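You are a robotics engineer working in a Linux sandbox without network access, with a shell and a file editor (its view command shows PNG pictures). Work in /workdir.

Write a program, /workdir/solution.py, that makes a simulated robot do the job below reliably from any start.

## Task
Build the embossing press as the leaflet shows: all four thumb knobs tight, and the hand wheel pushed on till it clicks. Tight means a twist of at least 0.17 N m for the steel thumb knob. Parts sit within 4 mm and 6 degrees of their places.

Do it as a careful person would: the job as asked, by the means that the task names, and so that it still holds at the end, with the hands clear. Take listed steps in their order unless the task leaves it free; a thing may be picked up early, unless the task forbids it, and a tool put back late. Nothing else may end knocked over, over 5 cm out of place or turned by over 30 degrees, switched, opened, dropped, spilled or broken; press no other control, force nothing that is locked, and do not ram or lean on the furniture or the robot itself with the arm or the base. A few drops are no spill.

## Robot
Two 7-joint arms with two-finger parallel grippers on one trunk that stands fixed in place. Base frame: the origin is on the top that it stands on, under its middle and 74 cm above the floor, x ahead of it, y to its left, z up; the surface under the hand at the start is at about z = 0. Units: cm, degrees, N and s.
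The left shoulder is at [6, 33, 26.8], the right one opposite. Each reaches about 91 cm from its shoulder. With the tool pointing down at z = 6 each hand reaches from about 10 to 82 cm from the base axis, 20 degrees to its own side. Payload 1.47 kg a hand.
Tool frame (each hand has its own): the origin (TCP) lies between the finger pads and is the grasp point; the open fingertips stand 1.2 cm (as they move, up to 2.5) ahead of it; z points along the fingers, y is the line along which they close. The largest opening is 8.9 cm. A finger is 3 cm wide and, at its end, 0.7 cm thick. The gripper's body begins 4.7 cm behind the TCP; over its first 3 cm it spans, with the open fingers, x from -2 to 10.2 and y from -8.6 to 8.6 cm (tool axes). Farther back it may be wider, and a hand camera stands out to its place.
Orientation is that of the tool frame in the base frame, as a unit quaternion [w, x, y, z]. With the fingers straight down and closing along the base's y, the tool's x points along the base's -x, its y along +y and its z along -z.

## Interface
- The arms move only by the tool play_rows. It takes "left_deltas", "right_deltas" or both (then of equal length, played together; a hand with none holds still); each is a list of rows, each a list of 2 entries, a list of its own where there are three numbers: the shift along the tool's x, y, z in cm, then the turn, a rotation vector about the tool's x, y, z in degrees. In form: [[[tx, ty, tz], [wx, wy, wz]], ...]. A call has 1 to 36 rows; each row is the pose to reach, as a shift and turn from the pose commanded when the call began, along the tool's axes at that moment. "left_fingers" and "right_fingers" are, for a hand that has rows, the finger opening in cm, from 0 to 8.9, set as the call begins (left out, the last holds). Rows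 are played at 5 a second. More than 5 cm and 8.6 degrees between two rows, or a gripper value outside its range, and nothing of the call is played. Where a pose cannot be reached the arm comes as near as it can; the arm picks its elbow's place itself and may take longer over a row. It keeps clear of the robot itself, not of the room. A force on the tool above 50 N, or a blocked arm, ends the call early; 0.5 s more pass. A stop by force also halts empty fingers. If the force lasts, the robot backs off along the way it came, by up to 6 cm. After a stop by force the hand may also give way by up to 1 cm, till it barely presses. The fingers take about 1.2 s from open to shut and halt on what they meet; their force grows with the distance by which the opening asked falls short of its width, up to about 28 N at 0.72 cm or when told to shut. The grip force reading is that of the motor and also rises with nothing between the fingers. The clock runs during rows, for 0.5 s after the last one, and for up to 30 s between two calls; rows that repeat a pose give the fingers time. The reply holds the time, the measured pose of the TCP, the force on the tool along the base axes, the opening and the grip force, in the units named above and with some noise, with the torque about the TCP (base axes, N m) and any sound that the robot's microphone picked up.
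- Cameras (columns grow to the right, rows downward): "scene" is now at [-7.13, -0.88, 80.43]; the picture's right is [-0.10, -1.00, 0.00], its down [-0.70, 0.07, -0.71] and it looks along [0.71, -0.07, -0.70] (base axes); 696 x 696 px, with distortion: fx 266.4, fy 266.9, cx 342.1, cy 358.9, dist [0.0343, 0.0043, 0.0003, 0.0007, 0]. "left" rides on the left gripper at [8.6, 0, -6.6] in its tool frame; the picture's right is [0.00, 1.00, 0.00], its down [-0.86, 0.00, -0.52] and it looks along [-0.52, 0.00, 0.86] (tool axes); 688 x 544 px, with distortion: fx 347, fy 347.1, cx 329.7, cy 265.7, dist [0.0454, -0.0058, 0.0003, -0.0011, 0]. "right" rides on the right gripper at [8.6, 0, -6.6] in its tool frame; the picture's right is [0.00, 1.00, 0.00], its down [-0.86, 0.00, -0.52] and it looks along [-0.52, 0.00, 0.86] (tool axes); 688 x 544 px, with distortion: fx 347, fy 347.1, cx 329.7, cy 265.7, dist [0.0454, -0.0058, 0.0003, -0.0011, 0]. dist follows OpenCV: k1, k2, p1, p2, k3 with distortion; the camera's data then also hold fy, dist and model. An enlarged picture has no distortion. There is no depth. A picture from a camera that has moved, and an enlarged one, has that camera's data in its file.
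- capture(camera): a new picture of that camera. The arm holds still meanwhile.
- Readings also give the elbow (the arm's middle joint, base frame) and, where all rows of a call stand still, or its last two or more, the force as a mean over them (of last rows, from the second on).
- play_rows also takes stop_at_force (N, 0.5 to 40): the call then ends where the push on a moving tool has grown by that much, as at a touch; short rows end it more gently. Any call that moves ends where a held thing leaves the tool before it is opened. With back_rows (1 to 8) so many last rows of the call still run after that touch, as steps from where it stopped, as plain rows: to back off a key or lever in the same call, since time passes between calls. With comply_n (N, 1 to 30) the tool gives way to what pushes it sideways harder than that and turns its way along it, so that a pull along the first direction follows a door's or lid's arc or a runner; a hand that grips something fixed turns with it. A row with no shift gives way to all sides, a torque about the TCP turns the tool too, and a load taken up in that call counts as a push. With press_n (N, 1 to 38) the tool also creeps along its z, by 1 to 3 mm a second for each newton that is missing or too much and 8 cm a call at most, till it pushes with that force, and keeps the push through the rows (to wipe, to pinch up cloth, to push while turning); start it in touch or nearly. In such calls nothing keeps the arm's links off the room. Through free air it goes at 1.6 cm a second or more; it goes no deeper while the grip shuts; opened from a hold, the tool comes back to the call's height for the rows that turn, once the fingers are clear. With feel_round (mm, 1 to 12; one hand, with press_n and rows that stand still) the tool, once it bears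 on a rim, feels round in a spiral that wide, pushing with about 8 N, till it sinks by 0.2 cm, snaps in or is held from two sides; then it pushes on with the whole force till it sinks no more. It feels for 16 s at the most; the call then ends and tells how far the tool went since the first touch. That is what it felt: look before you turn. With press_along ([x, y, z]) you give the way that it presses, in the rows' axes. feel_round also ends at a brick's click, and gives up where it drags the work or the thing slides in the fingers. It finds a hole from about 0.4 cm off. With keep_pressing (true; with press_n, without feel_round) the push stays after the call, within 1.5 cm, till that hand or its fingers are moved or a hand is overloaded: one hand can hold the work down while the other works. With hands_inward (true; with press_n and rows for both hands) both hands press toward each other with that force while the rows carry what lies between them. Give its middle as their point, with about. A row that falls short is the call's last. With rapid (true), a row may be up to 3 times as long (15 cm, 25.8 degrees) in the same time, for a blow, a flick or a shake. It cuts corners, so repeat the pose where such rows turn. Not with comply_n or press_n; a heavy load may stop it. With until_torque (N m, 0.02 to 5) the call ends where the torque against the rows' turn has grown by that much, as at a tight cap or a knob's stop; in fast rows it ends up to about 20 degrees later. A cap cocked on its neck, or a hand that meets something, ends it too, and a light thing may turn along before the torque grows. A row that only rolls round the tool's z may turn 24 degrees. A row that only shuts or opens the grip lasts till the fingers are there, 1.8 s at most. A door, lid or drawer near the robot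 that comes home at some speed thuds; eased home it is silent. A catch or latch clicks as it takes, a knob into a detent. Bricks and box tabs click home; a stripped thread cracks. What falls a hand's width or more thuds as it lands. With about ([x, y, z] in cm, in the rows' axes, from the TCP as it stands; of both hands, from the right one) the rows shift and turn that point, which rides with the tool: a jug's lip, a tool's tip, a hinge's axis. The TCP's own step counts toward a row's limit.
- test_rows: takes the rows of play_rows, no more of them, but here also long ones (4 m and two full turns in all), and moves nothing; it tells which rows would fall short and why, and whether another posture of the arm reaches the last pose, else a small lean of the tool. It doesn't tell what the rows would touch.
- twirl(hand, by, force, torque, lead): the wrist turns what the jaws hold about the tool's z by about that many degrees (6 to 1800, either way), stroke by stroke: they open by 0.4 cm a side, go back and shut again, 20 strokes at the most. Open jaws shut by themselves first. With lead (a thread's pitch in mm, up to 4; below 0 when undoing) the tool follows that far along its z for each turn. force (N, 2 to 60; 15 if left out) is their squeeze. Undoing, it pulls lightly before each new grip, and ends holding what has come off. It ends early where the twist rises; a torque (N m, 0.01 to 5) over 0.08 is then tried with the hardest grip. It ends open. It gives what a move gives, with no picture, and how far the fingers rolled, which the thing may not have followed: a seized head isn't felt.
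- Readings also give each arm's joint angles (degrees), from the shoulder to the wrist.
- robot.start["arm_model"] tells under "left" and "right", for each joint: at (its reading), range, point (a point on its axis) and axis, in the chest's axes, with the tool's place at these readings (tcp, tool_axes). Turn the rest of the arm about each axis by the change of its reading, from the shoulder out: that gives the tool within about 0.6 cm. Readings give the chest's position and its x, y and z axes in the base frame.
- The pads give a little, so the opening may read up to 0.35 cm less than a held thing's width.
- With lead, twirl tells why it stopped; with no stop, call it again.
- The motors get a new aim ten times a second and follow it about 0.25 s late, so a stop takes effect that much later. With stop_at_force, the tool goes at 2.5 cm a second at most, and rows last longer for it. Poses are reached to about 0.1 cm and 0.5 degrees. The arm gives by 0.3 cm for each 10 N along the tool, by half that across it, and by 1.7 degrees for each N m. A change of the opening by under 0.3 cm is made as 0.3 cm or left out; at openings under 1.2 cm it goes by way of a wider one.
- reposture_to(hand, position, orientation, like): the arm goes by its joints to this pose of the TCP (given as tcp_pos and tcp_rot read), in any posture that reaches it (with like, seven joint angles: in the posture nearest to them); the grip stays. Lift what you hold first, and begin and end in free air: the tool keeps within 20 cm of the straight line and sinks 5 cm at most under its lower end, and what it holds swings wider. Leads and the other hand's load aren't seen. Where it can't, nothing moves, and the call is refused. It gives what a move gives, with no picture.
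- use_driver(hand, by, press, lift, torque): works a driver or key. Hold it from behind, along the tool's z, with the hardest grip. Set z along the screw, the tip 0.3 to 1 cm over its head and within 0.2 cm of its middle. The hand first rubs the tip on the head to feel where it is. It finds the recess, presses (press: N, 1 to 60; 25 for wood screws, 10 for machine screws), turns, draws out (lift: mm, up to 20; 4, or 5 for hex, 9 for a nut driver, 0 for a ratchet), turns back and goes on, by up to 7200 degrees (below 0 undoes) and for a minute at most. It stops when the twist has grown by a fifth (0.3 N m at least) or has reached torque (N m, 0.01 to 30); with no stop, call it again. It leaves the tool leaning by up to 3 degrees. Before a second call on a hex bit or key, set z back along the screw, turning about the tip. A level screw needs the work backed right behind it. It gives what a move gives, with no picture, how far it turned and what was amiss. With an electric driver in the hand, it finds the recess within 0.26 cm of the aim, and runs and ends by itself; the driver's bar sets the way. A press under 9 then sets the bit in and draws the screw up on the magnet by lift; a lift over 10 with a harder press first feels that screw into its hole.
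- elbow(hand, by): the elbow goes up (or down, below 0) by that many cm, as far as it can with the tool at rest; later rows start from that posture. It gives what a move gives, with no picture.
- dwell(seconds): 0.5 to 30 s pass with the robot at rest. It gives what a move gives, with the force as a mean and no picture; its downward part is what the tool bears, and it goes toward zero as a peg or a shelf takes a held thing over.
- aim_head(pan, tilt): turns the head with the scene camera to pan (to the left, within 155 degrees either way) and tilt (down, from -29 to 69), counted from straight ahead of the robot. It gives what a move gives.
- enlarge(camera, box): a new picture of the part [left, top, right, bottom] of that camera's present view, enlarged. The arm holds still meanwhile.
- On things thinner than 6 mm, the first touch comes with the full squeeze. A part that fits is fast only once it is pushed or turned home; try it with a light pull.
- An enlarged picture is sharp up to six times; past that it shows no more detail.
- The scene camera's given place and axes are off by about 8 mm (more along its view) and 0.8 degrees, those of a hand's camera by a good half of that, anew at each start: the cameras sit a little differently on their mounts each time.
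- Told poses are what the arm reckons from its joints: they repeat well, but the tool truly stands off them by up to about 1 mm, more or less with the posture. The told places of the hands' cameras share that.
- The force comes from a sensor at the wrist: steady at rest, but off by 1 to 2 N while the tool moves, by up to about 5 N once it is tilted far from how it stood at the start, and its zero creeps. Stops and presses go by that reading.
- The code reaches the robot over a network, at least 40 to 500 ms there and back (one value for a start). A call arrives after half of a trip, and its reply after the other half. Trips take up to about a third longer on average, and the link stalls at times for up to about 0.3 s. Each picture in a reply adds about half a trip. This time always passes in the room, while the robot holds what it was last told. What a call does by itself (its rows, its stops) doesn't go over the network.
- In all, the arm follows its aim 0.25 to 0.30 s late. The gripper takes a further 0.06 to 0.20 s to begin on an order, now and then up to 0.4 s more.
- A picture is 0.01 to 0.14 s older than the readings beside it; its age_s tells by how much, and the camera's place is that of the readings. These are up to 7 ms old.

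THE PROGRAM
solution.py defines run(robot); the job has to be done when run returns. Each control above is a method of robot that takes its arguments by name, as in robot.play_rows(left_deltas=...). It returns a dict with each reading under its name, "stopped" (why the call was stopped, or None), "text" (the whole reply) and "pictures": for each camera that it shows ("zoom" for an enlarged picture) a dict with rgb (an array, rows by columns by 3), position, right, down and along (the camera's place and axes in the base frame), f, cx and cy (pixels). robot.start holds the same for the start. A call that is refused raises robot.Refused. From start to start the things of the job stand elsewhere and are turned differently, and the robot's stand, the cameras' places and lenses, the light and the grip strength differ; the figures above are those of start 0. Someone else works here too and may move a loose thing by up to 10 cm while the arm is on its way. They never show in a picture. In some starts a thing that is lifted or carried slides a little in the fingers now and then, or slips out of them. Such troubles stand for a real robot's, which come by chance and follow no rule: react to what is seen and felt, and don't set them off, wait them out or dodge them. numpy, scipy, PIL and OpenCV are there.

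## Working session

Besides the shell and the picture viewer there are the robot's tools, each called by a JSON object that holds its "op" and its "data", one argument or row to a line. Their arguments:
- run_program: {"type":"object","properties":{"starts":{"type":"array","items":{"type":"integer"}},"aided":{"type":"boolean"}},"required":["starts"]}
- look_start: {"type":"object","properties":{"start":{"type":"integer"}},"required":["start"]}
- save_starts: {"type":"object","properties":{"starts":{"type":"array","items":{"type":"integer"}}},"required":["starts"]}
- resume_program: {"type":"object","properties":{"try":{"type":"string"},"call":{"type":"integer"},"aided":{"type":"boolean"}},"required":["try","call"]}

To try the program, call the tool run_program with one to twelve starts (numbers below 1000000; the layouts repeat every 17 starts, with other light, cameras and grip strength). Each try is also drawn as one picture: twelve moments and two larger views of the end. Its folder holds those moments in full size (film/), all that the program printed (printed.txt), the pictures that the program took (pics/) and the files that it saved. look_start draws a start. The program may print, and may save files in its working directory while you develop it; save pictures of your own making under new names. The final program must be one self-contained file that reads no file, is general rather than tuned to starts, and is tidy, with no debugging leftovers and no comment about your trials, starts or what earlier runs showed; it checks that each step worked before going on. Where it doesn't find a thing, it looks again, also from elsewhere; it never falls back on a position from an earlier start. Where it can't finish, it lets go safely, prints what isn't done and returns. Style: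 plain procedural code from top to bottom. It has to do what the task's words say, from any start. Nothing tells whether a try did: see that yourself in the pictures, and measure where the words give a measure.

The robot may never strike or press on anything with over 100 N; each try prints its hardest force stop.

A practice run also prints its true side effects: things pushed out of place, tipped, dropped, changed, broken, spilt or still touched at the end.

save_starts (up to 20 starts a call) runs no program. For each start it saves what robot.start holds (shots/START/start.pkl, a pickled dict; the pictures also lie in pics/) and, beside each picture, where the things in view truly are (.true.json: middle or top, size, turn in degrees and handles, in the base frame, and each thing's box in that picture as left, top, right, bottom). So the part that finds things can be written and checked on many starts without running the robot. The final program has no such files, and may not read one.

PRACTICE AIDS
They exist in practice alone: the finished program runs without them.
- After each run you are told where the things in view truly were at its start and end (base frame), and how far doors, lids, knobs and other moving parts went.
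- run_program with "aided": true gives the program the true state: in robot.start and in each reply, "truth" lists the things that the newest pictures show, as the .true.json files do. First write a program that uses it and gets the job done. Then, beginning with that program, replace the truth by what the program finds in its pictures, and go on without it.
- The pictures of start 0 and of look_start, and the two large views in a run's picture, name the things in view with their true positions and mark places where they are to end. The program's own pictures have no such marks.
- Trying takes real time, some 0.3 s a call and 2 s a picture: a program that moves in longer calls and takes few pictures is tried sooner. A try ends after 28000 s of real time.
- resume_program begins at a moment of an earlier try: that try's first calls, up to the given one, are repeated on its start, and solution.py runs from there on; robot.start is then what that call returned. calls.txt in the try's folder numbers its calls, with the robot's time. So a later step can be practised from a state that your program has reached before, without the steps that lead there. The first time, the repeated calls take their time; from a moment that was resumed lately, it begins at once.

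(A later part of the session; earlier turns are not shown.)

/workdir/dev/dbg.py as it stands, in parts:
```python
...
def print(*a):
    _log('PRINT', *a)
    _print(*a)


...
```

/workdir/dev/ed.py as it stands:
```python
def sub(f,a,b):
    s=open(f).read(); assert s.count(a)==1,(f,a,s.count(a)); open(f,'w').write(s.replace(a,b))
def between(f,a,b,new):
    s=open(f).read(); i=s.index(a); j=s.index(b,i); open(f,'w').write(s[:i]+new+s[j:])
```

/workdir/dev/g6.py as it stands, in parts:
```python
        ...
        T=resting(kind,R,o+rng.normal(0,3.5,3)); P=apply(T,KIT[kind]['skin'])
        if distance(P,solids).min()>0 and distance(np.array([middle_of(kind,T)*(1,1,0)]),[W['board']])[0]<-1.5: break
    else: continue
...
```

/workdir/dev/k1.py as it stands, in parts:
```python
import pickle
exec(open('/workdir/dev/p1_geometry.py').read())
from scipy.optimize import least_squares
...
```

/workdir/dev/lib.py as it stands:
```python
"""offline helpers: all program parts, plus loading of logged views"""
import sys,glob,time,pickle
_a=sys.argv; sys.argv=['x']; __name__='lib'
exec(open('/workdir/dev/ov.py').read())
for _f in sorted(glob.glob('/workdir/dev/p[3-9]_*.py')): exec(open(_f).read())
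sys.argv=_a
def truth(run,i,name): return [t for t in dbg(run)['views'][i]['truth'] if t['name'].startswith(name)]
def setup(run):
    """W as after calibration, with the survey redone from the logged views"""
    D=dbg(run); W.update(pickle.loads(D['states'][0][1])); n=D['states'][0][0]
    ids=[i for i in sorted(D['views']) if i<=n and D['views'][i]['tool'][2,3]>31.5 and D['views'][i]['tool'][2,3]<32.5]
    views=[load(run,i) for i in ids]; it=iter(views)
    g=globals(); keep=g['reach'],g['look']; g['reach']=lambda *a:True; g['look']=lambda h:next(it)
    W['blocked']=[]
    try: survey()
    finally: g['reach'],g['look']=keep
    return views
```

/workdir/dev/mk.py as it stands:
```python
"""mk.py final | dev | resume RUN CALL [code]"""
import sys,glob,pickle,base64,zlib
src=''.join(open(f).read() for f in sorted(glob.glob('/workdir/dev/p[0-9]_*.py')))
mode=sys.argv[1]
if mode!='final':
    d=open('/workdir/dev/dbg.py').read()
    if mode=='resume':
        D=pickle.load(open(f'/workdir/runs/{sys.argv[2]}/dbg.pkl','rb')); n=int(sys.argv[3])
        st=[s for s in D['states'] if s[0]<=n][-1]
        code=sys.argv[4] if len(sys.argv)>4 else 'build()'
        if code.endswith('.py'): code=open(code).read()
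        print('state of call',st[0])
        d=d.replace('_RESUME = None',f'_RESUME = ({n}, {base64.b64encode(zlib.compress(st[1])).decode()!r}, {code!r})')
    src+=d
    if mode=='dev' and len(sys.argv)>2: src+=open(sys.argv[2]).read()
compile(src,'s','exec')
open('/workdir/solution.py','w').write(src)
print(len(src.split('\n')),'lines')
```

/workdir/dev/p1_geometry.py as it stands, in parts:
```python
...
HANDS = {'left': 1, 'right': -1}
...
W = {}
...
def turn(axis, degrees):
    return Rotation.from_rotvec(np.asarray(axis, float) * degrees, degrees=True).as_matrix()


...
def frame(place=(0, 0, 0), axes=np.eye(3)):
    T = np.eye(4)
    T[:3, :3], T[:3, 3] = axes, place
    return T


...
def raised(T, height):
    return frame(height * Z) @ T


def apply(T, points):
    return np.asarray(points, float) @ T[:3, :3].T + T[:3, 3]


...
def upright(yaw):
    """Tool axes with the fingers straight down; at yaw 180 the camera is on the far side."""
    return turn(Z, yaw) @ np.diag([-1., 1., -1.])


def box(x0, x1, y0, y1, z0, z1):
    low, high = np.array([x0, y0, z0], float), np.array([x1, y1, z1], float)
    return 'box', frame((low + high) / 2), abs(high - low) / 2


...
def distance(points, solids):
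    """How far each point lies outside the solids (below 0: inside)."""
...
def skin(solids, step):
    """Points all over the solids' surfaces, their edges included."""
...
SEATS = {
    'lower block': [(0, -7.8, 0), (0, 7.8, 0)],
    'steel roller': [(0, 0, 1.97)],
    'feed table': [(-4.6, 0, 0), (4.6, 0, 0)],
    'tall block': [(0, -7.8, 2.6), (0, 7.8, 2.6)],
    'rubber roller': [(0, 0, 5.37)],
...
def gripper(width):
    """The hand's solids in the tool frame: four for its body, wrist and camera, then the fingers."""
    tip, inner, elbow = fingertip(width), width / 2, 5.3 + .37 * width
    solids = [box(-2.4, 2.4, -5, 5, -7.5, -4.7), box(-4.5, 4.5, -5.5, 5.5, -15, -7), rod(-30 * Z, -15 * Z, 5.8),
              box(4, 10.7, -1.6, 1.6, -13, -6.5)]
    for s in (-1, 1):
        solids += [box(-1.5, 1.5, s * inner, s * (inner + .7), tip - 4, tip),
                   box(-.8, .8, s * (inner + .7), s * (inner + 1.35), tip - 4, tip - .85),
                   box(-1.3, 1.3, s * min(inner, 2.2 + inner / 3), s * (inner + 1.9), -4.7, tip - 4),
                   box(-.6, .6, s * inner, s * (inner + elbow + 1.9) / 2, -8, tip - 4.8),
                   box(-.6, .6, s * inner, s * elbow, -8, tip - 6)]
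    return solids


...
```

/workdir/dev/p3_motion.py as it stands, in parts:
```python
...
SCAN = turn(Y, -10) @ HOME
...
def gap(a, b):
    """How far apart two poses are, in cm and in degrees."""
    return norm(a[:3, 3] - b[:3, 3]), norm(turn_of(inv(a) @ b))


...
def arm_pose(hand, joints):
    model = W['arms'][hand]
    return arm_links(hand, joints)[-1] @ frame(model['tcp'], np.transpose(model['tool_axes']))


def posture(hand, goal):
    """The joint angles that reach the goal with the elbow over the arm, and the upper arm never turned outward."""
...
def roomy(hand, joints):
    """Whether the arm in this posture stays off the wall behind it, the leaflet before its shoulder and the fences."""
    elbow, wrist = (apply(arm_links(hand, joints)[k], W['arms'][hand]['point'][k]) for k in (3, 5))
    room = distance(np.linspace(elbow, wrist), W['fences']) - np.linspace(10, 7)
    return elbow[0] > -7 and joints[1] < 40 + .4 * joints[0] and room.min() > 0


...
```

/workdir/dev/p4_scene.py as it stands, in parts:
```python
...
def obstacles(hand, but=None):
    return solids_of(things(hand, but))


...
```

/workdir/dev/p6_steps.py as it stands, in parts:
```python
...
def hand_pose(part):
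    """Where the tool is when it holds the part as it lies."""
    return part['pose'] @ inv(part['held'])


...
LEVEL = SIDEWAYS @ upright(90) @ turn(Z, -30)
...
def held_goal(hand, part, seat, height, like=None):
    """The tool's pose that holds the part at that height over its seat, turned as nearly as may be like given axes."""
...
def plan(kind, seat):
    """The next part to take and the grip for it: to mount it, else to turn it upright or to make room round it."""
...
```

```bash
cd /workdir/dev; cat > n4.py <<'E'
exec(open('/workdir/dev/lib.py').read())
for run in sys.argv[1:]:
    W.clear(); vs=setup(run)
    for kind,seats in SEATS.items():
        for seat in seats:
            part,grip,ok=plan(kind,seat); part.update(grip); hand=part['hand']; T=hand_pose(part)
            if not ok: print('NOT OK',kind)
            if kind=='hand wheel':
                G=held_goal(hand,part,seat,0,LEVEL)
                for i,s in enumerate(gripper(part['loose'])):
                    P=apply(G,skin([s],.5)); print(i,round(distance(P,obstacles(hand,part)).min(),2),[round(distance(P,[f]).min(),2) for f in W['fences']])
                for h,up in ((4.5,12),(4.5,0),(0,0)):
                    g=raised(held_goal(hand,part,seat,h,LEVEL),up); j=posture(hand,g); print(j.round(),roomy(hand,j),gap(arm_pose(hand,j),g))
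            part['seat']=seat
    for hand in HANDS:
        base=W['base'][hand]; r=[]
        for yaw, lean, height in ((180, -20 * HANDS[hand] * X, 20), (90, 0 * X, 18), (180, 16 * Y, 18), (270, 0 * X, 18),(180, -18 * Y, 20), (180, 10 * HANDS[hand] * X, 26)):
            r.append(bool(roomy(hand,posture(hand,frame(base[:3, 3] + height * turn(lean, 1)[:, 2], turn(lean, 1) @ upright(yaw))))))
        r+=[bool(roomy(hand,posture(hand,frame((x,W['middle']+y*HANDS[hand],32),SCAN)))) for x,y in ((51,22),(46,4),(45,31),(51,33))]
        r+=[bool(roomy(hand,posture(hand,frame((51,y*HANDS[hand],34),SCAN)))) for y in (26,14,36)]
        print(run,round(W['middle']),hand,r)
E
timeout 500 python3 n4.py 017_start22 017_start26 017_start30 2>&1 | cut -c1-200
```

```text
0 6.92 [np.float64(1.89), np.float64(3.39), np.float64(37.51), np.float64(9.7)]
1 9.22 [np.float64(-0.18), np.float64(1.32), np.float64(30.0), np.float64(7.58)]
2 17.22 [np.float64(0.67), np.float64(2.17), np.float64(15.01), np.float64(8.29)]
3 9.37 [np.float64(9.13), np.float64(10.63), np.float64(32.01), np.float64(16.92)]
4 1.84 [np.float64(3.05), np.float64(4.55), np.float64(42.85), np.float64(14.86)]
5 2.69 [np.float64(3.33), np.float64(4.83), np.float64(42.84), np.float64(15.84)]
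6 5.19 [np.float64(2.63), np.float64(4.13), np.float64(40.31), np.float64(14.9)]
7 5.98 [np.float64(2.61), np.float64(4.11), np.float64(37.01), np.float64(15.53)]
8 7.04 [np.float64(1.99), np.float64(3.49), np.float64(37.0), np.float64(15.53)]
9 1.72 [np.float64(6.93), np.float64(8.43), np.float64(42.87), np.float64(10.87)]
10 2.66 [np.float64(7.89), np.float64(9.39), np.float64(42.88), np.float64(11.19)]
11 5.21 [np.float64(7.03), np.float64(8.53), np.float64(40.34), np.float64(10.48)]
12 5.98 [np.float64(7.71), np.float64(9.21), np.float64(37.05), np.float64(10.5)]
13 7.04 [np.float64(7.71), np.float64(9.21), np.float64(37.05), np.float64(9.92)]
[  12.   11.  -16.  144.   88.   94. -125.] True (np.float64(2.6107007145801953e-14), np.float64(3.740972311607237e-14))
[  12.   35.  -15.  136.   91.   99. -141.] True (np.float64(2.0175535360778957e-14), np.float64(3.8499409593246914e-14))
[  12.   35.   -8.  136.   97.   93. -140.] True (np.float64(2.1390168887322673e-14), np.float64(3.7050056146373046e-14))
017_start22 -7 left [True, True, True, True, True, True, True, True, True, True, True, True, True]
017_start22 -7 right [True, True, True, True, True, True, True, True, True, True, True, True, True]
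0 6.92 [np.float64(1.89), np.float64(3.39), np.float64(37.5), np.float64(9.73)]
1 9.22 [np.float64(-0.18), np.float64(1.32), np.float64(29.99), np.float64(7.61)]
2 17.22 [np.float64(0.67), np.float64(2.17), np.float64(15.0), np.float64(8.33)]
3 9.37 [np.float64(9.13), np.float64(10.63), np.float64(31.99), np.float64(16.96)]
4 1.84 [np.float64(3.05), np.float64(4.55), np.float64(42.84), np.float64(14.9)]
5 2.69 [np.float64(3.34), np.float64(4.84), np.float64(42.83), np.float64(15.88)]
6 5.19 [np.float64(2.63), np.float64(4.13), np.float64(40.3), np.float64(14.94)]
7 5.98 [np.float64(2.61), np.float64(4.11), np.float64(37.0), np.float64(15.57)]
8 7.04 [np.float64(1.99), np.float64(3.49), np.float64(36.99), np.float64(15.57)]
9 1.72 [np.float64(6.93), np.float64(8.43), np.float64(42.86), np.float64(10.91)]
10 2.66 [np.float64(7.89), np.float64(9.39), np.float64(42.87), np.float64(11.22)]
11 5.21 [np.float64(7.03), np.float64(8.53), np.float64(40.33), np.float64(10.51)]
12 5.98 [np.float64(7.71), np.float64(9.21), np.float64(37.04), np.float64(10.53)]
13 7.04 [np.float64(7.71), np.float64(9.21), np.float64(37.04), np.float64(9.95)]
[  12.   30.  -50.  128.   68.  124. -132.] True (np.float64(3.426112997215453e-14), np.float64(3.8589308951959684e-14))
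[  12.   56.  -48.  121.   76.  130. -148.] False (np.float64(1.6280579355608324e-14), np.float64(2.7767674085950053e-14))
[  12.   48.  -40.  127.   77.  121. -145.] False (np.float64(1.464821375527116e-14), np.float64(1.9539271518205553e-14))
017_start26 13 left [True, True, True, True, True, True, True, True, True, True, True, True, True]
017_start26 13 right [True, True, True, True, True, True, True, True, True, True, True, True, True]
0 6.92 [np.float64(1.89), np.float64(3.39), np.float64(37.54), np.float64(9.78)]
1 9.22 [np.float64(-0.18), np.float64(1.32), np.float64(30.04), np.float64(7.68)]
2 17.22 [np.float64(0.67), np.float64(2.17), np.float64(15.04), np.float64(8.44)]
3 9.37 [np.float64(9.13), np.float64(10.63), np.float64(32.04), np.float64(17.02)]
4 1.84 [np.float64(3.05), np.float64(4.55), np.float64(42.87), np.float64(14.92)]
5 2.69 [np.float64(3.34), np.float64(4.84), np.float64(42.87), np.float64(15.91)]
6 5.19 [np.float64(2.63), np.float64(4.13), np.float64(40.34), np.float64(14.98)]
7 5.98 [np.float64(2.61), np.float64(4.11), np.float64(37.04), np.float64(15.62)]
8 7.04 [np.float64(1.99), np.float64(3.49), np.float64(37.04), np.float64(15.62)]
9 1.72 [np.float64(6.93), np.float64(8.43), np.float64(42.87), np.float64(10.93)]
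10 2.66 [np.float64(7.89), np.float64(9.39), np.float64(42.87), np.float64(11.25)]
11 5.21 [np.float64(7.03), np.float64(8.53), np.float64(40.34), np.float64(10.55)]
12 5.98 [np.float64(7.71), np.float64(9.21), np.float64(37.04), np.float64(10.58)]
13 7.04 [np.float64(7.71), np.float64(9.21), np.float64(37.04), np.float64(10.0)]
[  12.   17.  -33.  139.   75.  107. -127.] True (np.float64(2.3832327871173822e-14), np.float64(1.1082627849236069e-14))
[  12.   42.  -32.  131.   81.  112. -143.] True (np.float64(1.517719948885615e-14), np.float64(1.2636693963697592e-14))
[  12.   38.  -24.  134.   85.  106. -141.] True (np.float64(2.6407442894293542e-14), np.float64(2.971658350981636e-14))
017_start30 3 left [True, True, True, True, True, True, True, True, True, True, True, True, True]
017_start30 3 right [True, True, True, True, True, True, True, True, True, True, True, True, True]
```

```bash
cd /workdir/dev; exec 2>&1; python3 - <<'E'
exec(open('ed.py').read())
sub('p1_geometry.py',"box(-4.5, 4.5, -5.5, 5.5, -15, -7)","box(-4.2, 4.2, -5.4, 5.4, -15, -7)")
E
ls ../runs | tail -40 | tr '\n' ' '; grep -c leant ../runs/01[4-7]*/log.txt | tr '\n' ' '; grep leant ../runs/017*/log.txt | cut -c1-200 | head; cat g6.py | head -5; cat sm.sh; cat dbg.py
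```

```text
002_start1 003_start0 004_start0 005_start0 006_start0 007_start12 007_start3 007_start4 007_start9 008_start0 009_start0 010_start0 011_start0 012_start0 013_start0 014_start0 015_start17 015_start18 015_start22 015_start26 015_start29 015_start30 016_start34 016_start35 016_start36 016_start38 016_start43 016_start46 017_start22 017_start26 017_start30 017_start46 018_start51 018_start52 018_start55 018_start60 018_start63 018_start66 ../runs/014_start0/log.txt:3 ../runs/015_start17/log.txt:1 ../runs/015_start18/log.txt:0 ../runs/015_start22/log.txt:0 ../runs/015_start26/log.txt:0 ../runs/015_start29/log.txt:1 ../runs/015_start30/log.txt:0 ../runs/016_start34/log.txt:0 ../runs/016_start35/log.txt:0 ../runs/016_start36/log.txt:0 ../runs/016_start38/log.txt:0 ../runs/016_start43/log.txt:0 ../runs/016_start46/log.txt:0 ../runs/017_start22/log.txt:1 ../runs/017_start26/log.txt:0 ../runs/017_start30/log.txt:0 ../runs/017_start46/log.txt:0 ../runs/017_start22/log.txt:  #236 t496 r reposture_to position=[54.64, -37.95, 21.0] like=[8.0, 4.8, -14.19, 114.47, 1.35, 60.88, -66.81] orientation=[0.0, 0.87, 0.5, 0.0] -> [ 54.62 -38.    20.98] r
import sys; A=sys.argv[1:]; sys.argv=sys.argv[:1]
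exec(open('/workdir/dev/g3.py').read())
rng=np.random.default_rng(int(A[0])); base=[]
for run in ('017_start22','017_start30','017_start26'):
    W.clear(); setup(run); base.append(pickle.dumps({k:v for k,v in W.items()}))
#!/bin/bash
# sm.sh RUN... : what was out of the ordinary
for r in "$@"; do echo "== $r $(tail -1 /workdir/runs/$r/printed.txt) $(grep -o '^ *#[0-9]* t[0-9]*' /workdir/runs/$r/log.txt | tail -1)"
/workdir/dev/lg.sh $r 900 | grep -E "PRINT|REFUSED|Traceback|Error|> find|< find|spot |mount=False|False|lost True|heard|> clear_hand|> set_down|push_home|round=|fell short|blocked|above 50|left the tool" | grep -v "^ *< check_seat None lost False seat (" | sed -E 's/ rel\[[^]]*\]//; s/ M\[.*el\[[^]]*\]//; s/\| the (left|right) tool went since the first touch//; s/stopped in row [0-9]+ \((left|right) hand\)//' | cut -c1-${W:-190}; done


# ================================================================ development only
import pickle as _pk, time as _tm, base64 as _b64, traceback as _tb, zlib as _zl
np.set_printoptions(precision=2, suppress=True, linewidth=220)
_D = dict(n=0, log=[], fits=[], views={}, depth=0, states=[], truth=None, quiet=0)


def _log(*a):
    _D['log'].append('  ' * _D['depth'] + ' '.join(str(x) for x in a))


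def _pose(T):
    return f'{T[:3, 3]} r{turn_of(T)}'


def _wrap(name, show=None, after=None):
    inner = globals()[name]

    def outer(*a, **k):
        _log(f'> {name}', show(*a, **k) if show else '')
        _D['depth'] += 1
        try:
            out = inner(*a, **k)
        finally:
            _D['depth'] -= 1
        if after:
            _log(f'< {name}', after(out, *a, **k))
        return out
    globals()[name] = outer


_act = act


def act(name, **k):
    miss = None
    try:
        r = _act(name, **k)
    except Miss as e:
        if 'slipped' not in str(e):
            _log('REFUSED', name, e)
            raise
        r, miss = W['reading'], e
    _D['n'] += 1
    if r.get('truth') is not None:
        _D['truth'] = r['truth']
    h = k.get('hand') or k.get('camera') or ('left' if 'left_deltas' in k else 'right')
    opts = {a: (len(b) if a.endswith('deltas') else np.round(b, 2).tolist() if isinstance(b, (float, list)) else b) for a, b in k.items() if a not in ('hand',)}
    opts = ' '.join(f'{a.split("_")[-1]}={b}' for a, b in opts.items())
    if 'left_tcp_pos' in r:
        T = tool(h)
        extra = [l for l in r['text'].split('\n') if not l.startswith(('left', 'right', 't:', 'chest', 'head'))]
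        if name == 'play_rows' and h + '_deltas' in k and h in W['aim']:
            e = k[h + '_deltas'][-1]; E = W['aim'][h] @ nudge(np.r_[e[0], e[1]])
            extra.insert(0, f'e{T[:3,3] - E[:3,3]}')
        _log(f"#{_D['n']} t{r['t']:.0f} {h[0]} {name.replace('play_rows', '')} {opts} -> {T[:3,3]} rel{turn_of(T[:3,:3] @ HOME.T).round(1)} F{reading(h,'wrist_force')} M{reading(h,'ft_torque')} w{opening(h)} g{r[h+'_grip_force']} j{reading(h,'joint angles').round().astype(int)} el{reading(h,'elbow').round()}", ' | '.join(extra).replace('the force on the tool changed by as much as was asked; the commanded pose now lies on the row\'s line, as far along as the tool got', 'FORCE')[:700])
    else:
        _log(f"#{_D['n']} {h[0]} {name}")
    if miss:
        raise miss
    return r


_make_view = make_view


def make_view(picture, hand, tool, width):
    v = _make_view(picture, hand, tool, width)
    v['id'] = _D['n']
    _D['views'][v['id']] = dict(picture={a: b for a, b in picture.items() if a != 'rgb'}, hand=hand, tool=tool, width=width, mount=W['mount'][hand].copy(), truth=_D['truth'])
    return v


_NAMES = {'lower block': 'lower b', 'tall block': 'tall b', 'bridge': 'press bridge', 'thumb knob': 'steel thumb'}
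_fit, _search = fit, search


def _truth(kind, T):
    if not _D['truth'] or kind not in KIT:
        return ''
    s = KIT[kind]['skin']
    c = apply(T, (s.min(0) + s.max(0)) / 2)
    o = [t for t in _D['truth'] if t['name'].startswith(_NAMES.get(kind, kind))]
    if not o:
        return ''
    t = min(o, key=lambda t: norm(t['centre'] - c))
    return f"err{c - t['centre']} true yaw {t['yaw']} tilt {t['tilt']}"


def fit(views, kind, T, *a, **k):
    out = _fit(views, kind, T, *a, **k)
    if not _D['quiet']:
        _D['fits'].append(([v['id'] for v in views], kind, out[0], out[1]))
        _log(f"fit {[v['id'] for v in views]} {kind} share {out[1]:.2f} {_pose(out[0])} moved {out[0][:3,3] - T[:3,3]} {turn_of(out[0] @ inv(T))}", _truth(kind, out[0]))
    return out


def search(view, kind, *a, **k):
    _D['quiet'] += 1
    out = _search(view, kind, *a, **k)
    _D['quiet'] -= 1
    u = []
    for m, T in out:
        if m > .12 and all(norm(T[:3, 3] - U[:3, 3]) > 1.5 for _, U in u):
            u.append((m, T))
    if u:
        _log('search', view['id'], kind, ' | '.join(f'{m:.2f} {T[:3,3].round(1)} {turn_of(T).round()}' for m, T in u))
    return out


def _state():
    _D['states'].append((_D['n'], _pk.dumps({a: b for a, b in W.items() if a not in ('robot', 'reading')})))
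    return f"STATE {_D['n']}"


def _quiet(name):
    inner = globals()[name]

    def outer(*a, **k):
        _D['quiet'] += 1
        try:
            return inner(*a, **k)
        finally:
            _D['quiet'] -= 1
    globals()[name] = outer


_quiet('calibrate')
_quiet('locate')
_wrap('calibrate', lambda h: h, lambda o, h: f"{W['mount'][h]} base {_pose(W['base'][h])}")
_wrap('survey', None, lambda o, *a, **k: '; '.join(f"{p['kind']} {p['pose'][:3,3].round(1)} {turn_of(p['pose']).round()} {'LOST' * p['lost']}" for p in W['parts']))
_wrap('attempt', lambda kind, seat: f'{kind} {seat} {_state()}')
_wrap('plan', None, lambda o, *a: f"{o[0]['kind']} mount={o[2]} {o[1]['hand']} w{o[1]['width']} wide {o[1]['wide']:.1f} tilt {angle((o[0]['pose'] @ inv(o[1]['held']))[:3, 2], -Z):.0f} held {_pose(o[1]['held'])} cpu {_tm.process_time():.0f}")
_wrap('find', lambda p: f"{p['kind']} {_state()}", lambda o, p: f"seat {p['seat']} {_pose(p['pose'])} tilt {angle(p['pose'][:3, 2], Z):.0f} {_truth(p['kind'], p['pose'])}")
_wrap('all_in_place', None, lambda o, *a, **k: f"{o} {[p['kind'] for p in W['parts'] if p['lost']]}")
_quiet('all_in_place')
for _n in ('take', 'set_down', 'clear_hand', 'check_seat', 'start_thread', 'push_home', 'lower'):
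    _wrap(_n, lambda h, p, *a, **k: p['kind'], lambda o, h, p, *a, **k: f"{o} lost {p['lost']} seat {p['seat']}")
_wrap('see_in_hand', None, lambda o, h, p, *a, **k: f"{o} held {_pose(p['held'])}")
_spot, _print = spot, print


def spot(hand, views, part, place):
    T, share = _spot(hand, views, part, place)
    _D['fits'].append(([v['id'] for v in views], part['kind'], T, share))
    _log(f"spot {[v['id'] for v in views]} {part['kind']} share {share:.2f} {_pose(T)} cpu {_tm.process_time():.0f}")
    return T, share


def print(*a):
    _log('PRINT', *a)
    _print(*a)


_run = run
_RESUME = None


def run(robot):
    t = _tm.time()
    try:
        if _RESUME:
            W.update(_pk.loads(_zl.decompress(_b64.b64decode(_RESUME[1]))), robot=robot, reading=robot.start)
            _D['n'] = _RESUME[0]
            if 'left_tcp_pos' not in robot.start:
                act('dwell', seconds=.5)
            exec(_RESUME[2], globals())
        else:
            _run(robot)
    except BaseException:
        _log(_tb.format_exc())
        print(_tb.format_exc()[-600:])
    finally:
        _state()
        open('log.txt', 'w').write('\n'.join(_D['log']) + '\n')
        _pk.dump({a: _D.get(a) for a in ('fits', 'views', 'states', 'drops')}, open('dbg.pkl', 'wb'))
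        _print('calls', _D['n'], 'real', round(_tm.time() - t), 'cpu', round(_tm.process_time()))
```

```bash
cd /workdir/dev; timeout 200 python3 -X faulthandler -c "
import faulthandler,sys; faulthandler.dump_traceback_later(150,exit=True)
sys.argv=['g6.py','1','3']; exec(open('g6.py').read())" 2>&1 | cut -c1-200 | head -30
```

```text
(no output)
```

```bash
cd /workdir/dev; sed -i 's/\[0\]<-1.5: break/[0]<-1.4: break/' g6.py; (timeout 500 python3 g6.py 1 40 > /tmp/a.txt 2>&1 &); timeout 500 python3 g6.py 2 40 > /tmp/b.txt 2>&1; cat /tmp/a.txt /tmp/b.txt | cut -c1-170
```

```text
0 -7 8 pressure block [ 51. -29.] up [-0.4  0.9  0. ]  r w7.2 t0>180 | r w2.2 t0>180 | r w2.2 t0>180 | r w2.2 t0>180 | r w2.2 t0>180 | r w2.2 t0>180 | r w2.2 t0>180 | r w
1 3 2 steel roller [ 45. -25.] up [0.4 0.9 0. ]  r w2.8 t0 ok 1s
2 13 13 thumb knob [46. 30.] up [-0.8 -0.5  0. ]  l w1.7 t0>90 | l w2.42 t10>0 | l w2.42 t0 ok 7s
3 -7 16 hand wheel [58. 37.] up [ 0.3 -0.6  0.7]  l w5.56 t0>0 | l w5.56 t0 ok 7s
4 3 3 feed table [59.  9.] up [ 0.  0. -1.]  l w8 t20>60 | l w0.6 t60>0 | l w5.6 t0 ok 15s
5 13 8 pressure block [ 47. -32.] up [0. 0. 1.]  r w7.2 t0 ok 0s
6 -7 7 rubber roller [ 40. -29.] up [0.1 1.  0. ]  r w2.8 t0 ok 0s
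7 3 1 lower block [53. 16.] up [-0.3  1.   0. ]  l w7.2 t20>0 | l w7.2 t0>0 | l w2.2 t0 ok 6s
8 13 5 tall block [ 54. -28.] up [-0. -0. -1.]  r w7.2 t10>90 | r w7.2 t10>0 | r w2.2 t0 ok 7s
9 -7 16 hand wheel [51. 31.] up [-0.5 -0.9 -0. ]  l w5.56 t30>0 | l w5.56 t0 ok 7s
10 3 4 feed table [56. -9.] up [0. 0. 1.]  r w5.6 t0 ok 0s
11 13 13 thumb knob [48. 25.] up [ 0.8 -0.2  0.6]  l w2.42 t0>0 | l w2.42 t0 ok 4s
12 -7 2 steel roller [ 47. -30.] up [0. 1. 0.]  r w2.8 t0 ok 1s
13 3 2 steel roller [ 49. -28.] up [-0.2  1.   0. ]  r w2.8 t0>90 | r w2.8 t0>90 | r w2.8 t0>90 | r w2.8 t0>90 | r w2.8 t0>90 | r w2.8 t0>90 | r w2.8 t0>90 | r w2.8 t0>90
14 13 12 thumb knob [46. 24.] up [0. 1. 0.]  l w2.42 t40>0 | l w2.42 t0 ok 3s
15 -7 5 tall block [ 50. -25.] up [0. 0. 1.]  r w2.2 t0 ok 0s
16 3 2 steel roller [ 46. -26.] up [0.4 0.9 0. ]  r w2.8 t0 ok 0s
17 13 10 bridge [33. 24.] up [-0.7 -0.1 -0.7] STUCK 1s
18 -7 7 rubber roller [ 39. -23.] up [0.2 1.  0. ]  r w2.8 t0 ok 0s
19 3 4 feed table [ 55. -11.] up [0.1 0.9 0.5]  l w5.6 t60 ok 0s
20 13 16 hand wheel [55. 36.] up [-0.3 -1.  -0. ]  l w5.56 t30>0 | l w5.56 t0 ok 4s
21 -7 7 rubber roller [ 32. -33.] up [-0.3  0.9  0. ]  r w2.8 t10 ok 1s
22 3 11 thumb knob [47. 16.] up [0. 0. 1.]  l w2.42 t0 ok 0s
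23 13 16 hand wheel [52. 34.] up [0.6 0.4 0.7]  l w5.56 t0>0 | l w5.56 t0 ok 5s
24 -7 4 feed table [54. -6.] up [-0.2  0.8  0.5]  r w5.6 t60 ok 0s
25 3 6 tall block [59. 26.] up [0. 0. 1.]  l w2.2 t0 ok 0s
26 13 11 thumb knob [45. 16.] up [-1.  -0.1  0. ]  l w2.42 t0>90 | l w2.42 t10>0 | l w2.42 t0 ok 5s
27 -7 5 tall block [ 54. -22.] up [ 0.  0. -1.]  r w7.2 t10>90 | r w7.2 t10>0 | r w2.2 t0 ok 4s
28 3 0 lower block [ 57. -19.] up [-0.  0. -1.]  r w7.2 t30>90 | r w7.2 t0>90 | r w7.2 t20>0 | r w7.2 t0>0 | r w2.2 t0 ok 14s
29 13 9 pressure block [53. 30.] up [0. 0. 1.]  l w7.2 t0 ok 0s
30 -7 9 pressure block [55. 28.] up [ 0.  0. -1.]  l w2.2 t0>180 | l w2.2 t0>180 | l w2.2 t0>180 | l w2.2 t0>180 | l w2.2 t0>180 | l w2.2 t0>180 | l w2.2 t0>180 | l w2.2 
31 3 15 gear guard [ 61. -35.] up [1. 0. 0.]  r w2.8 t20>0 | r w5.2 t0 ok 3s
32 13 5 tall block [ 54. -25.] up [-0.  1.  0.]  r w7.2 t10>0 | r w2.2 t0 ok 3s
33 -7 13 thumb knob [40. 27.] up [-1.  -0.3 -0. ]  l w2.42 t10>0 | l w2.42 t0 ok 3s
34 3 1 lower block [57. 15.] up [0. 0. 1.]  l w7.2 t0>0 | l w2.2 t0 ok 3s
35 13 9 pressure block [52. 26.] up [ 0.5 -0.9  0. ]  l w7.2 t0>0 | l w7.2 t0 ok 3s
36 -7 13 thumb knob [46. 25.] up [0. 0. 1.]  l w2.42 t0 ok 0s
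37 3 13 thumb knob [46. 27.] up [0.9 0.5 0. ]  l w2.42 t10>0 | l w2.42 t0 ok 3s
38 13 12 thumb knob [42. 17.] up [-0.  1. -0.]  l w2.42 t10>0 | l w2.42 t0 ok 3s
39 -7 6 tall block [57. 24.] up [-0.3  1.   0. ]  l w7.2 t10>0 | l w2.2 t0 ok 2s
0 -7 14 thumb knob [44. 24.] up [-0.  0. -1.]  l w2.42 t60>90 | l w2.42 t10>0 | l w2.42 t0 ok 8s
1 3 13 thumb knob [48. 28.] up [-0.9  0.4  0. ]  l w2.42 t10>0 | l w2.42 t0 ok 4s
2 13 5 tall block [ 52. -24.] up [0.1 1.  0. ]  r w7.2 t10>0 | r w2.2 t0 ok 4s
3 -7 7 rubber roller [ 34. -26.] up [-0.  1.  0.]  r w2.8 t10 ok 1s
4 3 11 thumb knob [42. 18.] up [ 0.1 -0.8  0.6]  l w2.42 t0>0 | l w2.42 t0 ok 4s
5 13 9 pressure block [56. 29.] up [0. 0. 1.]  l w7.2 t0 ok 0s
6 -7 10 bridge [37. 28.] up [-0.7  0.1 -0.7] thumb knob l w2.42 t0>0 |thumb knob l w2.42 t0>0 |thumb knob l w2.42 t0>0 |STUCK 20s
7 3 7 rubber roller [ 41. -29.] up [-0.  1.  0.]  r w2.8 t0 ok 1s
8 13 7 rubber roller [ 40. -29.] up [0.2 1.  0. ]  r w2.8 t0 ok 0s
9 -7 8 pressure block [ 59. -28.] up [0. 0. 1.]  r w7.2 t0 ok 0s
10 3 1 lower block [56. 14.] up [0.3 1.  0. ]  l w2.6 t0>90 | l w7.2 t20>0 | l w7.2 t0>0 | l w2.2 t0 ok 9s
11 13 10 bridge [34. 20.] up [0. 0. 1.]  r w2 t0>0 | r w2.0 t0 ok 5s
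12 -7 3 feed table [60.  8.] up [0. 0. 1.]  l w5.6 t0 ok 0s
13 3 16 hand wheel [53. 33.] up [-0.2 -1.  -0. ]  l w5.56 t30>0 | l w5.56 t0 ok 7s
14 13 6 tall block [52. 24.] up [-0.2  1.   0. ]  l w7.2 t10>0 | l w2.2 t0 ok 3s
15 -7 11 thumb knob [48. 12.] up [ 0.3  1.  -0. ]  l w2.42 t10>0 | l w2.42 t0 ok 4s
16 3 13 thumb knob [41. 28.] up [-0.9  0.3 -0. ]  l w2.42 t0>90 | l w2.42 t10>0 | l w2.42 t0 ok 7s
17 13 10 bridge [35. 24.] up [ 0.7  0.  -0.7] STUCK 1s
18 -7 14 thumb knob [41. 29.] up [-0.  0. -1.]  l w2.42 t0>180 | l w2.42 t60>90 | l w2.42 t10>0 | l w2.42 t0 ok 11s
19 3 1 lower block [56. 19.] up [-0.1  1.   0. ]  l w7.2 t20>0 | l w7.2 t0>0 | l w2.2 t0 ok 6s
20 13 16 hand wheel [48. 35.] up [0. 0. 1.]  l w5.56 t0 ok 0s
21 -7 8 pressure block [ 51. -35.] up [ 0.  0. -1.]  r w2.2 t0>180 | r w2.2 t0>180 | r w2.2 t0>180 | r w2.2 t0>180 | r w2.2 t0>180 | r w2.2 t0>180 | r w2.2 t0>180 | r w2.
22 3 11 thumb knob [48. 14.] up [ 1.  -0.1  0. ]  l w2.42 t10>0 | l w2.42 t0 ok 3s
23 13 3 feed table [56.  4.] up [ 0.  0. -1.]  l w2 t40>60 | l w5.6 t60 ok 4s
24 -7 12 thumb knob [41. 26.] up [ 0. -0. -1.]  l w2.42 t0>180 | l w2.42 t60>90 | l w2.42 t10>0 | l w2.42 t0 ok 8s
25 3 8 pressure block [ 58. -35.] up [-0.3 -1.   0. ]  r w7.2 t0>180 | r w2.2 t0>180 | r w2.2 t0>180 | r w2.2 t0>180 | r w2.2 t0>180 | r w2.2 t0>180 | r w2.2 t0>180 | r w
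26 13 15 gear guard [ 54. -33.] up [ 0.7 -0.7  0. ]  r w2.8 t30>0 | r w5.2 t0 ok 2s
27 -7 5 tall block [ 58. -25.] up [0. 0. 1.]  r w2.2 t0 ok 0s
28 3 9 pressure block [53. 28.] up [-0.  0. -1.]  l w2.2 t0>180 | l w2.2 t0>180 | l w2.2 t0>180 | l w2.2 t0>180 | l w2.2 t0>180 | l w2.2 t0>180 | l w2.2 t0>180 | l w2.2 t
29 13 1 lower block [53. 20.] up [0. 0. 1.]  l w2.2 t0>0 | l w2.2 t0 ok 2s
30 -7 13 thumb knob [41. 21.] up [-0.8  0.7 -0. ]  r w2.42 t10>0 | r w2.42 t0 ok 3s
31 3 16 hand wheel [58. 32.] up [ 0.  0. -1.]  l w5.56 t20>90 | l w5.56 t20>0 | l w5.56 t0 ok 9s
32 13 6 tall block [54. 26.] up [-0.1 -1.   0. ]  l w7.2 t10>0 | l w2.2 t0 ok 3s
33 -7 7 rubber roller [ 32. -27.] up [-0.1  1.   0. ]  r w2.8 t10 ok 1s
34 3 2 steel roller [ 48. -29.] up [0.1 1.  0. ]  r w2.8 t0 ok 1s
35 13 2 steel roller [ 47. -23.] up [0.2 1.  0. ]  r w2.8 t0 ok 1s
36 -7 9 pressure block [60. 27.] up [-0.4 -0.9  0. ]  l w7.2 t0>180 | l w2.2 t0>180 | l w2.2 t0>180 | l w2.2 t0>180 | l w2.2 t0>180 | l w2.2 t0>180 | l w2.2 t0>180 | l w2
37 3 7 rubber roller [ 33. -24.] up [-0.3  1.   0. ]  r w2.8 t0 ok 0s
38 13 12 thumb knob [46. 17.] up [ 0.4 -0.9 -0. ]  l w2.42 t10>0 | l w2.42 t0 ok 3s
39 -7 8 pressure block [ 56. -28.] up [-0.  1.  0.]  r w7.2 t0>180 | r w2.2 t0>180 | r w2.2 t0>180 | r w2.2 t0>180 | r w2.2 t0>180 | r w2.2 t0>180 | r w2.2 t0>180 | r w2.
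```

```bash
cd /workdir/dev; python3 mk.py dev; python3 -m py_compile ../solution.py && echo ok
```

```text
1835 lines
ok
```

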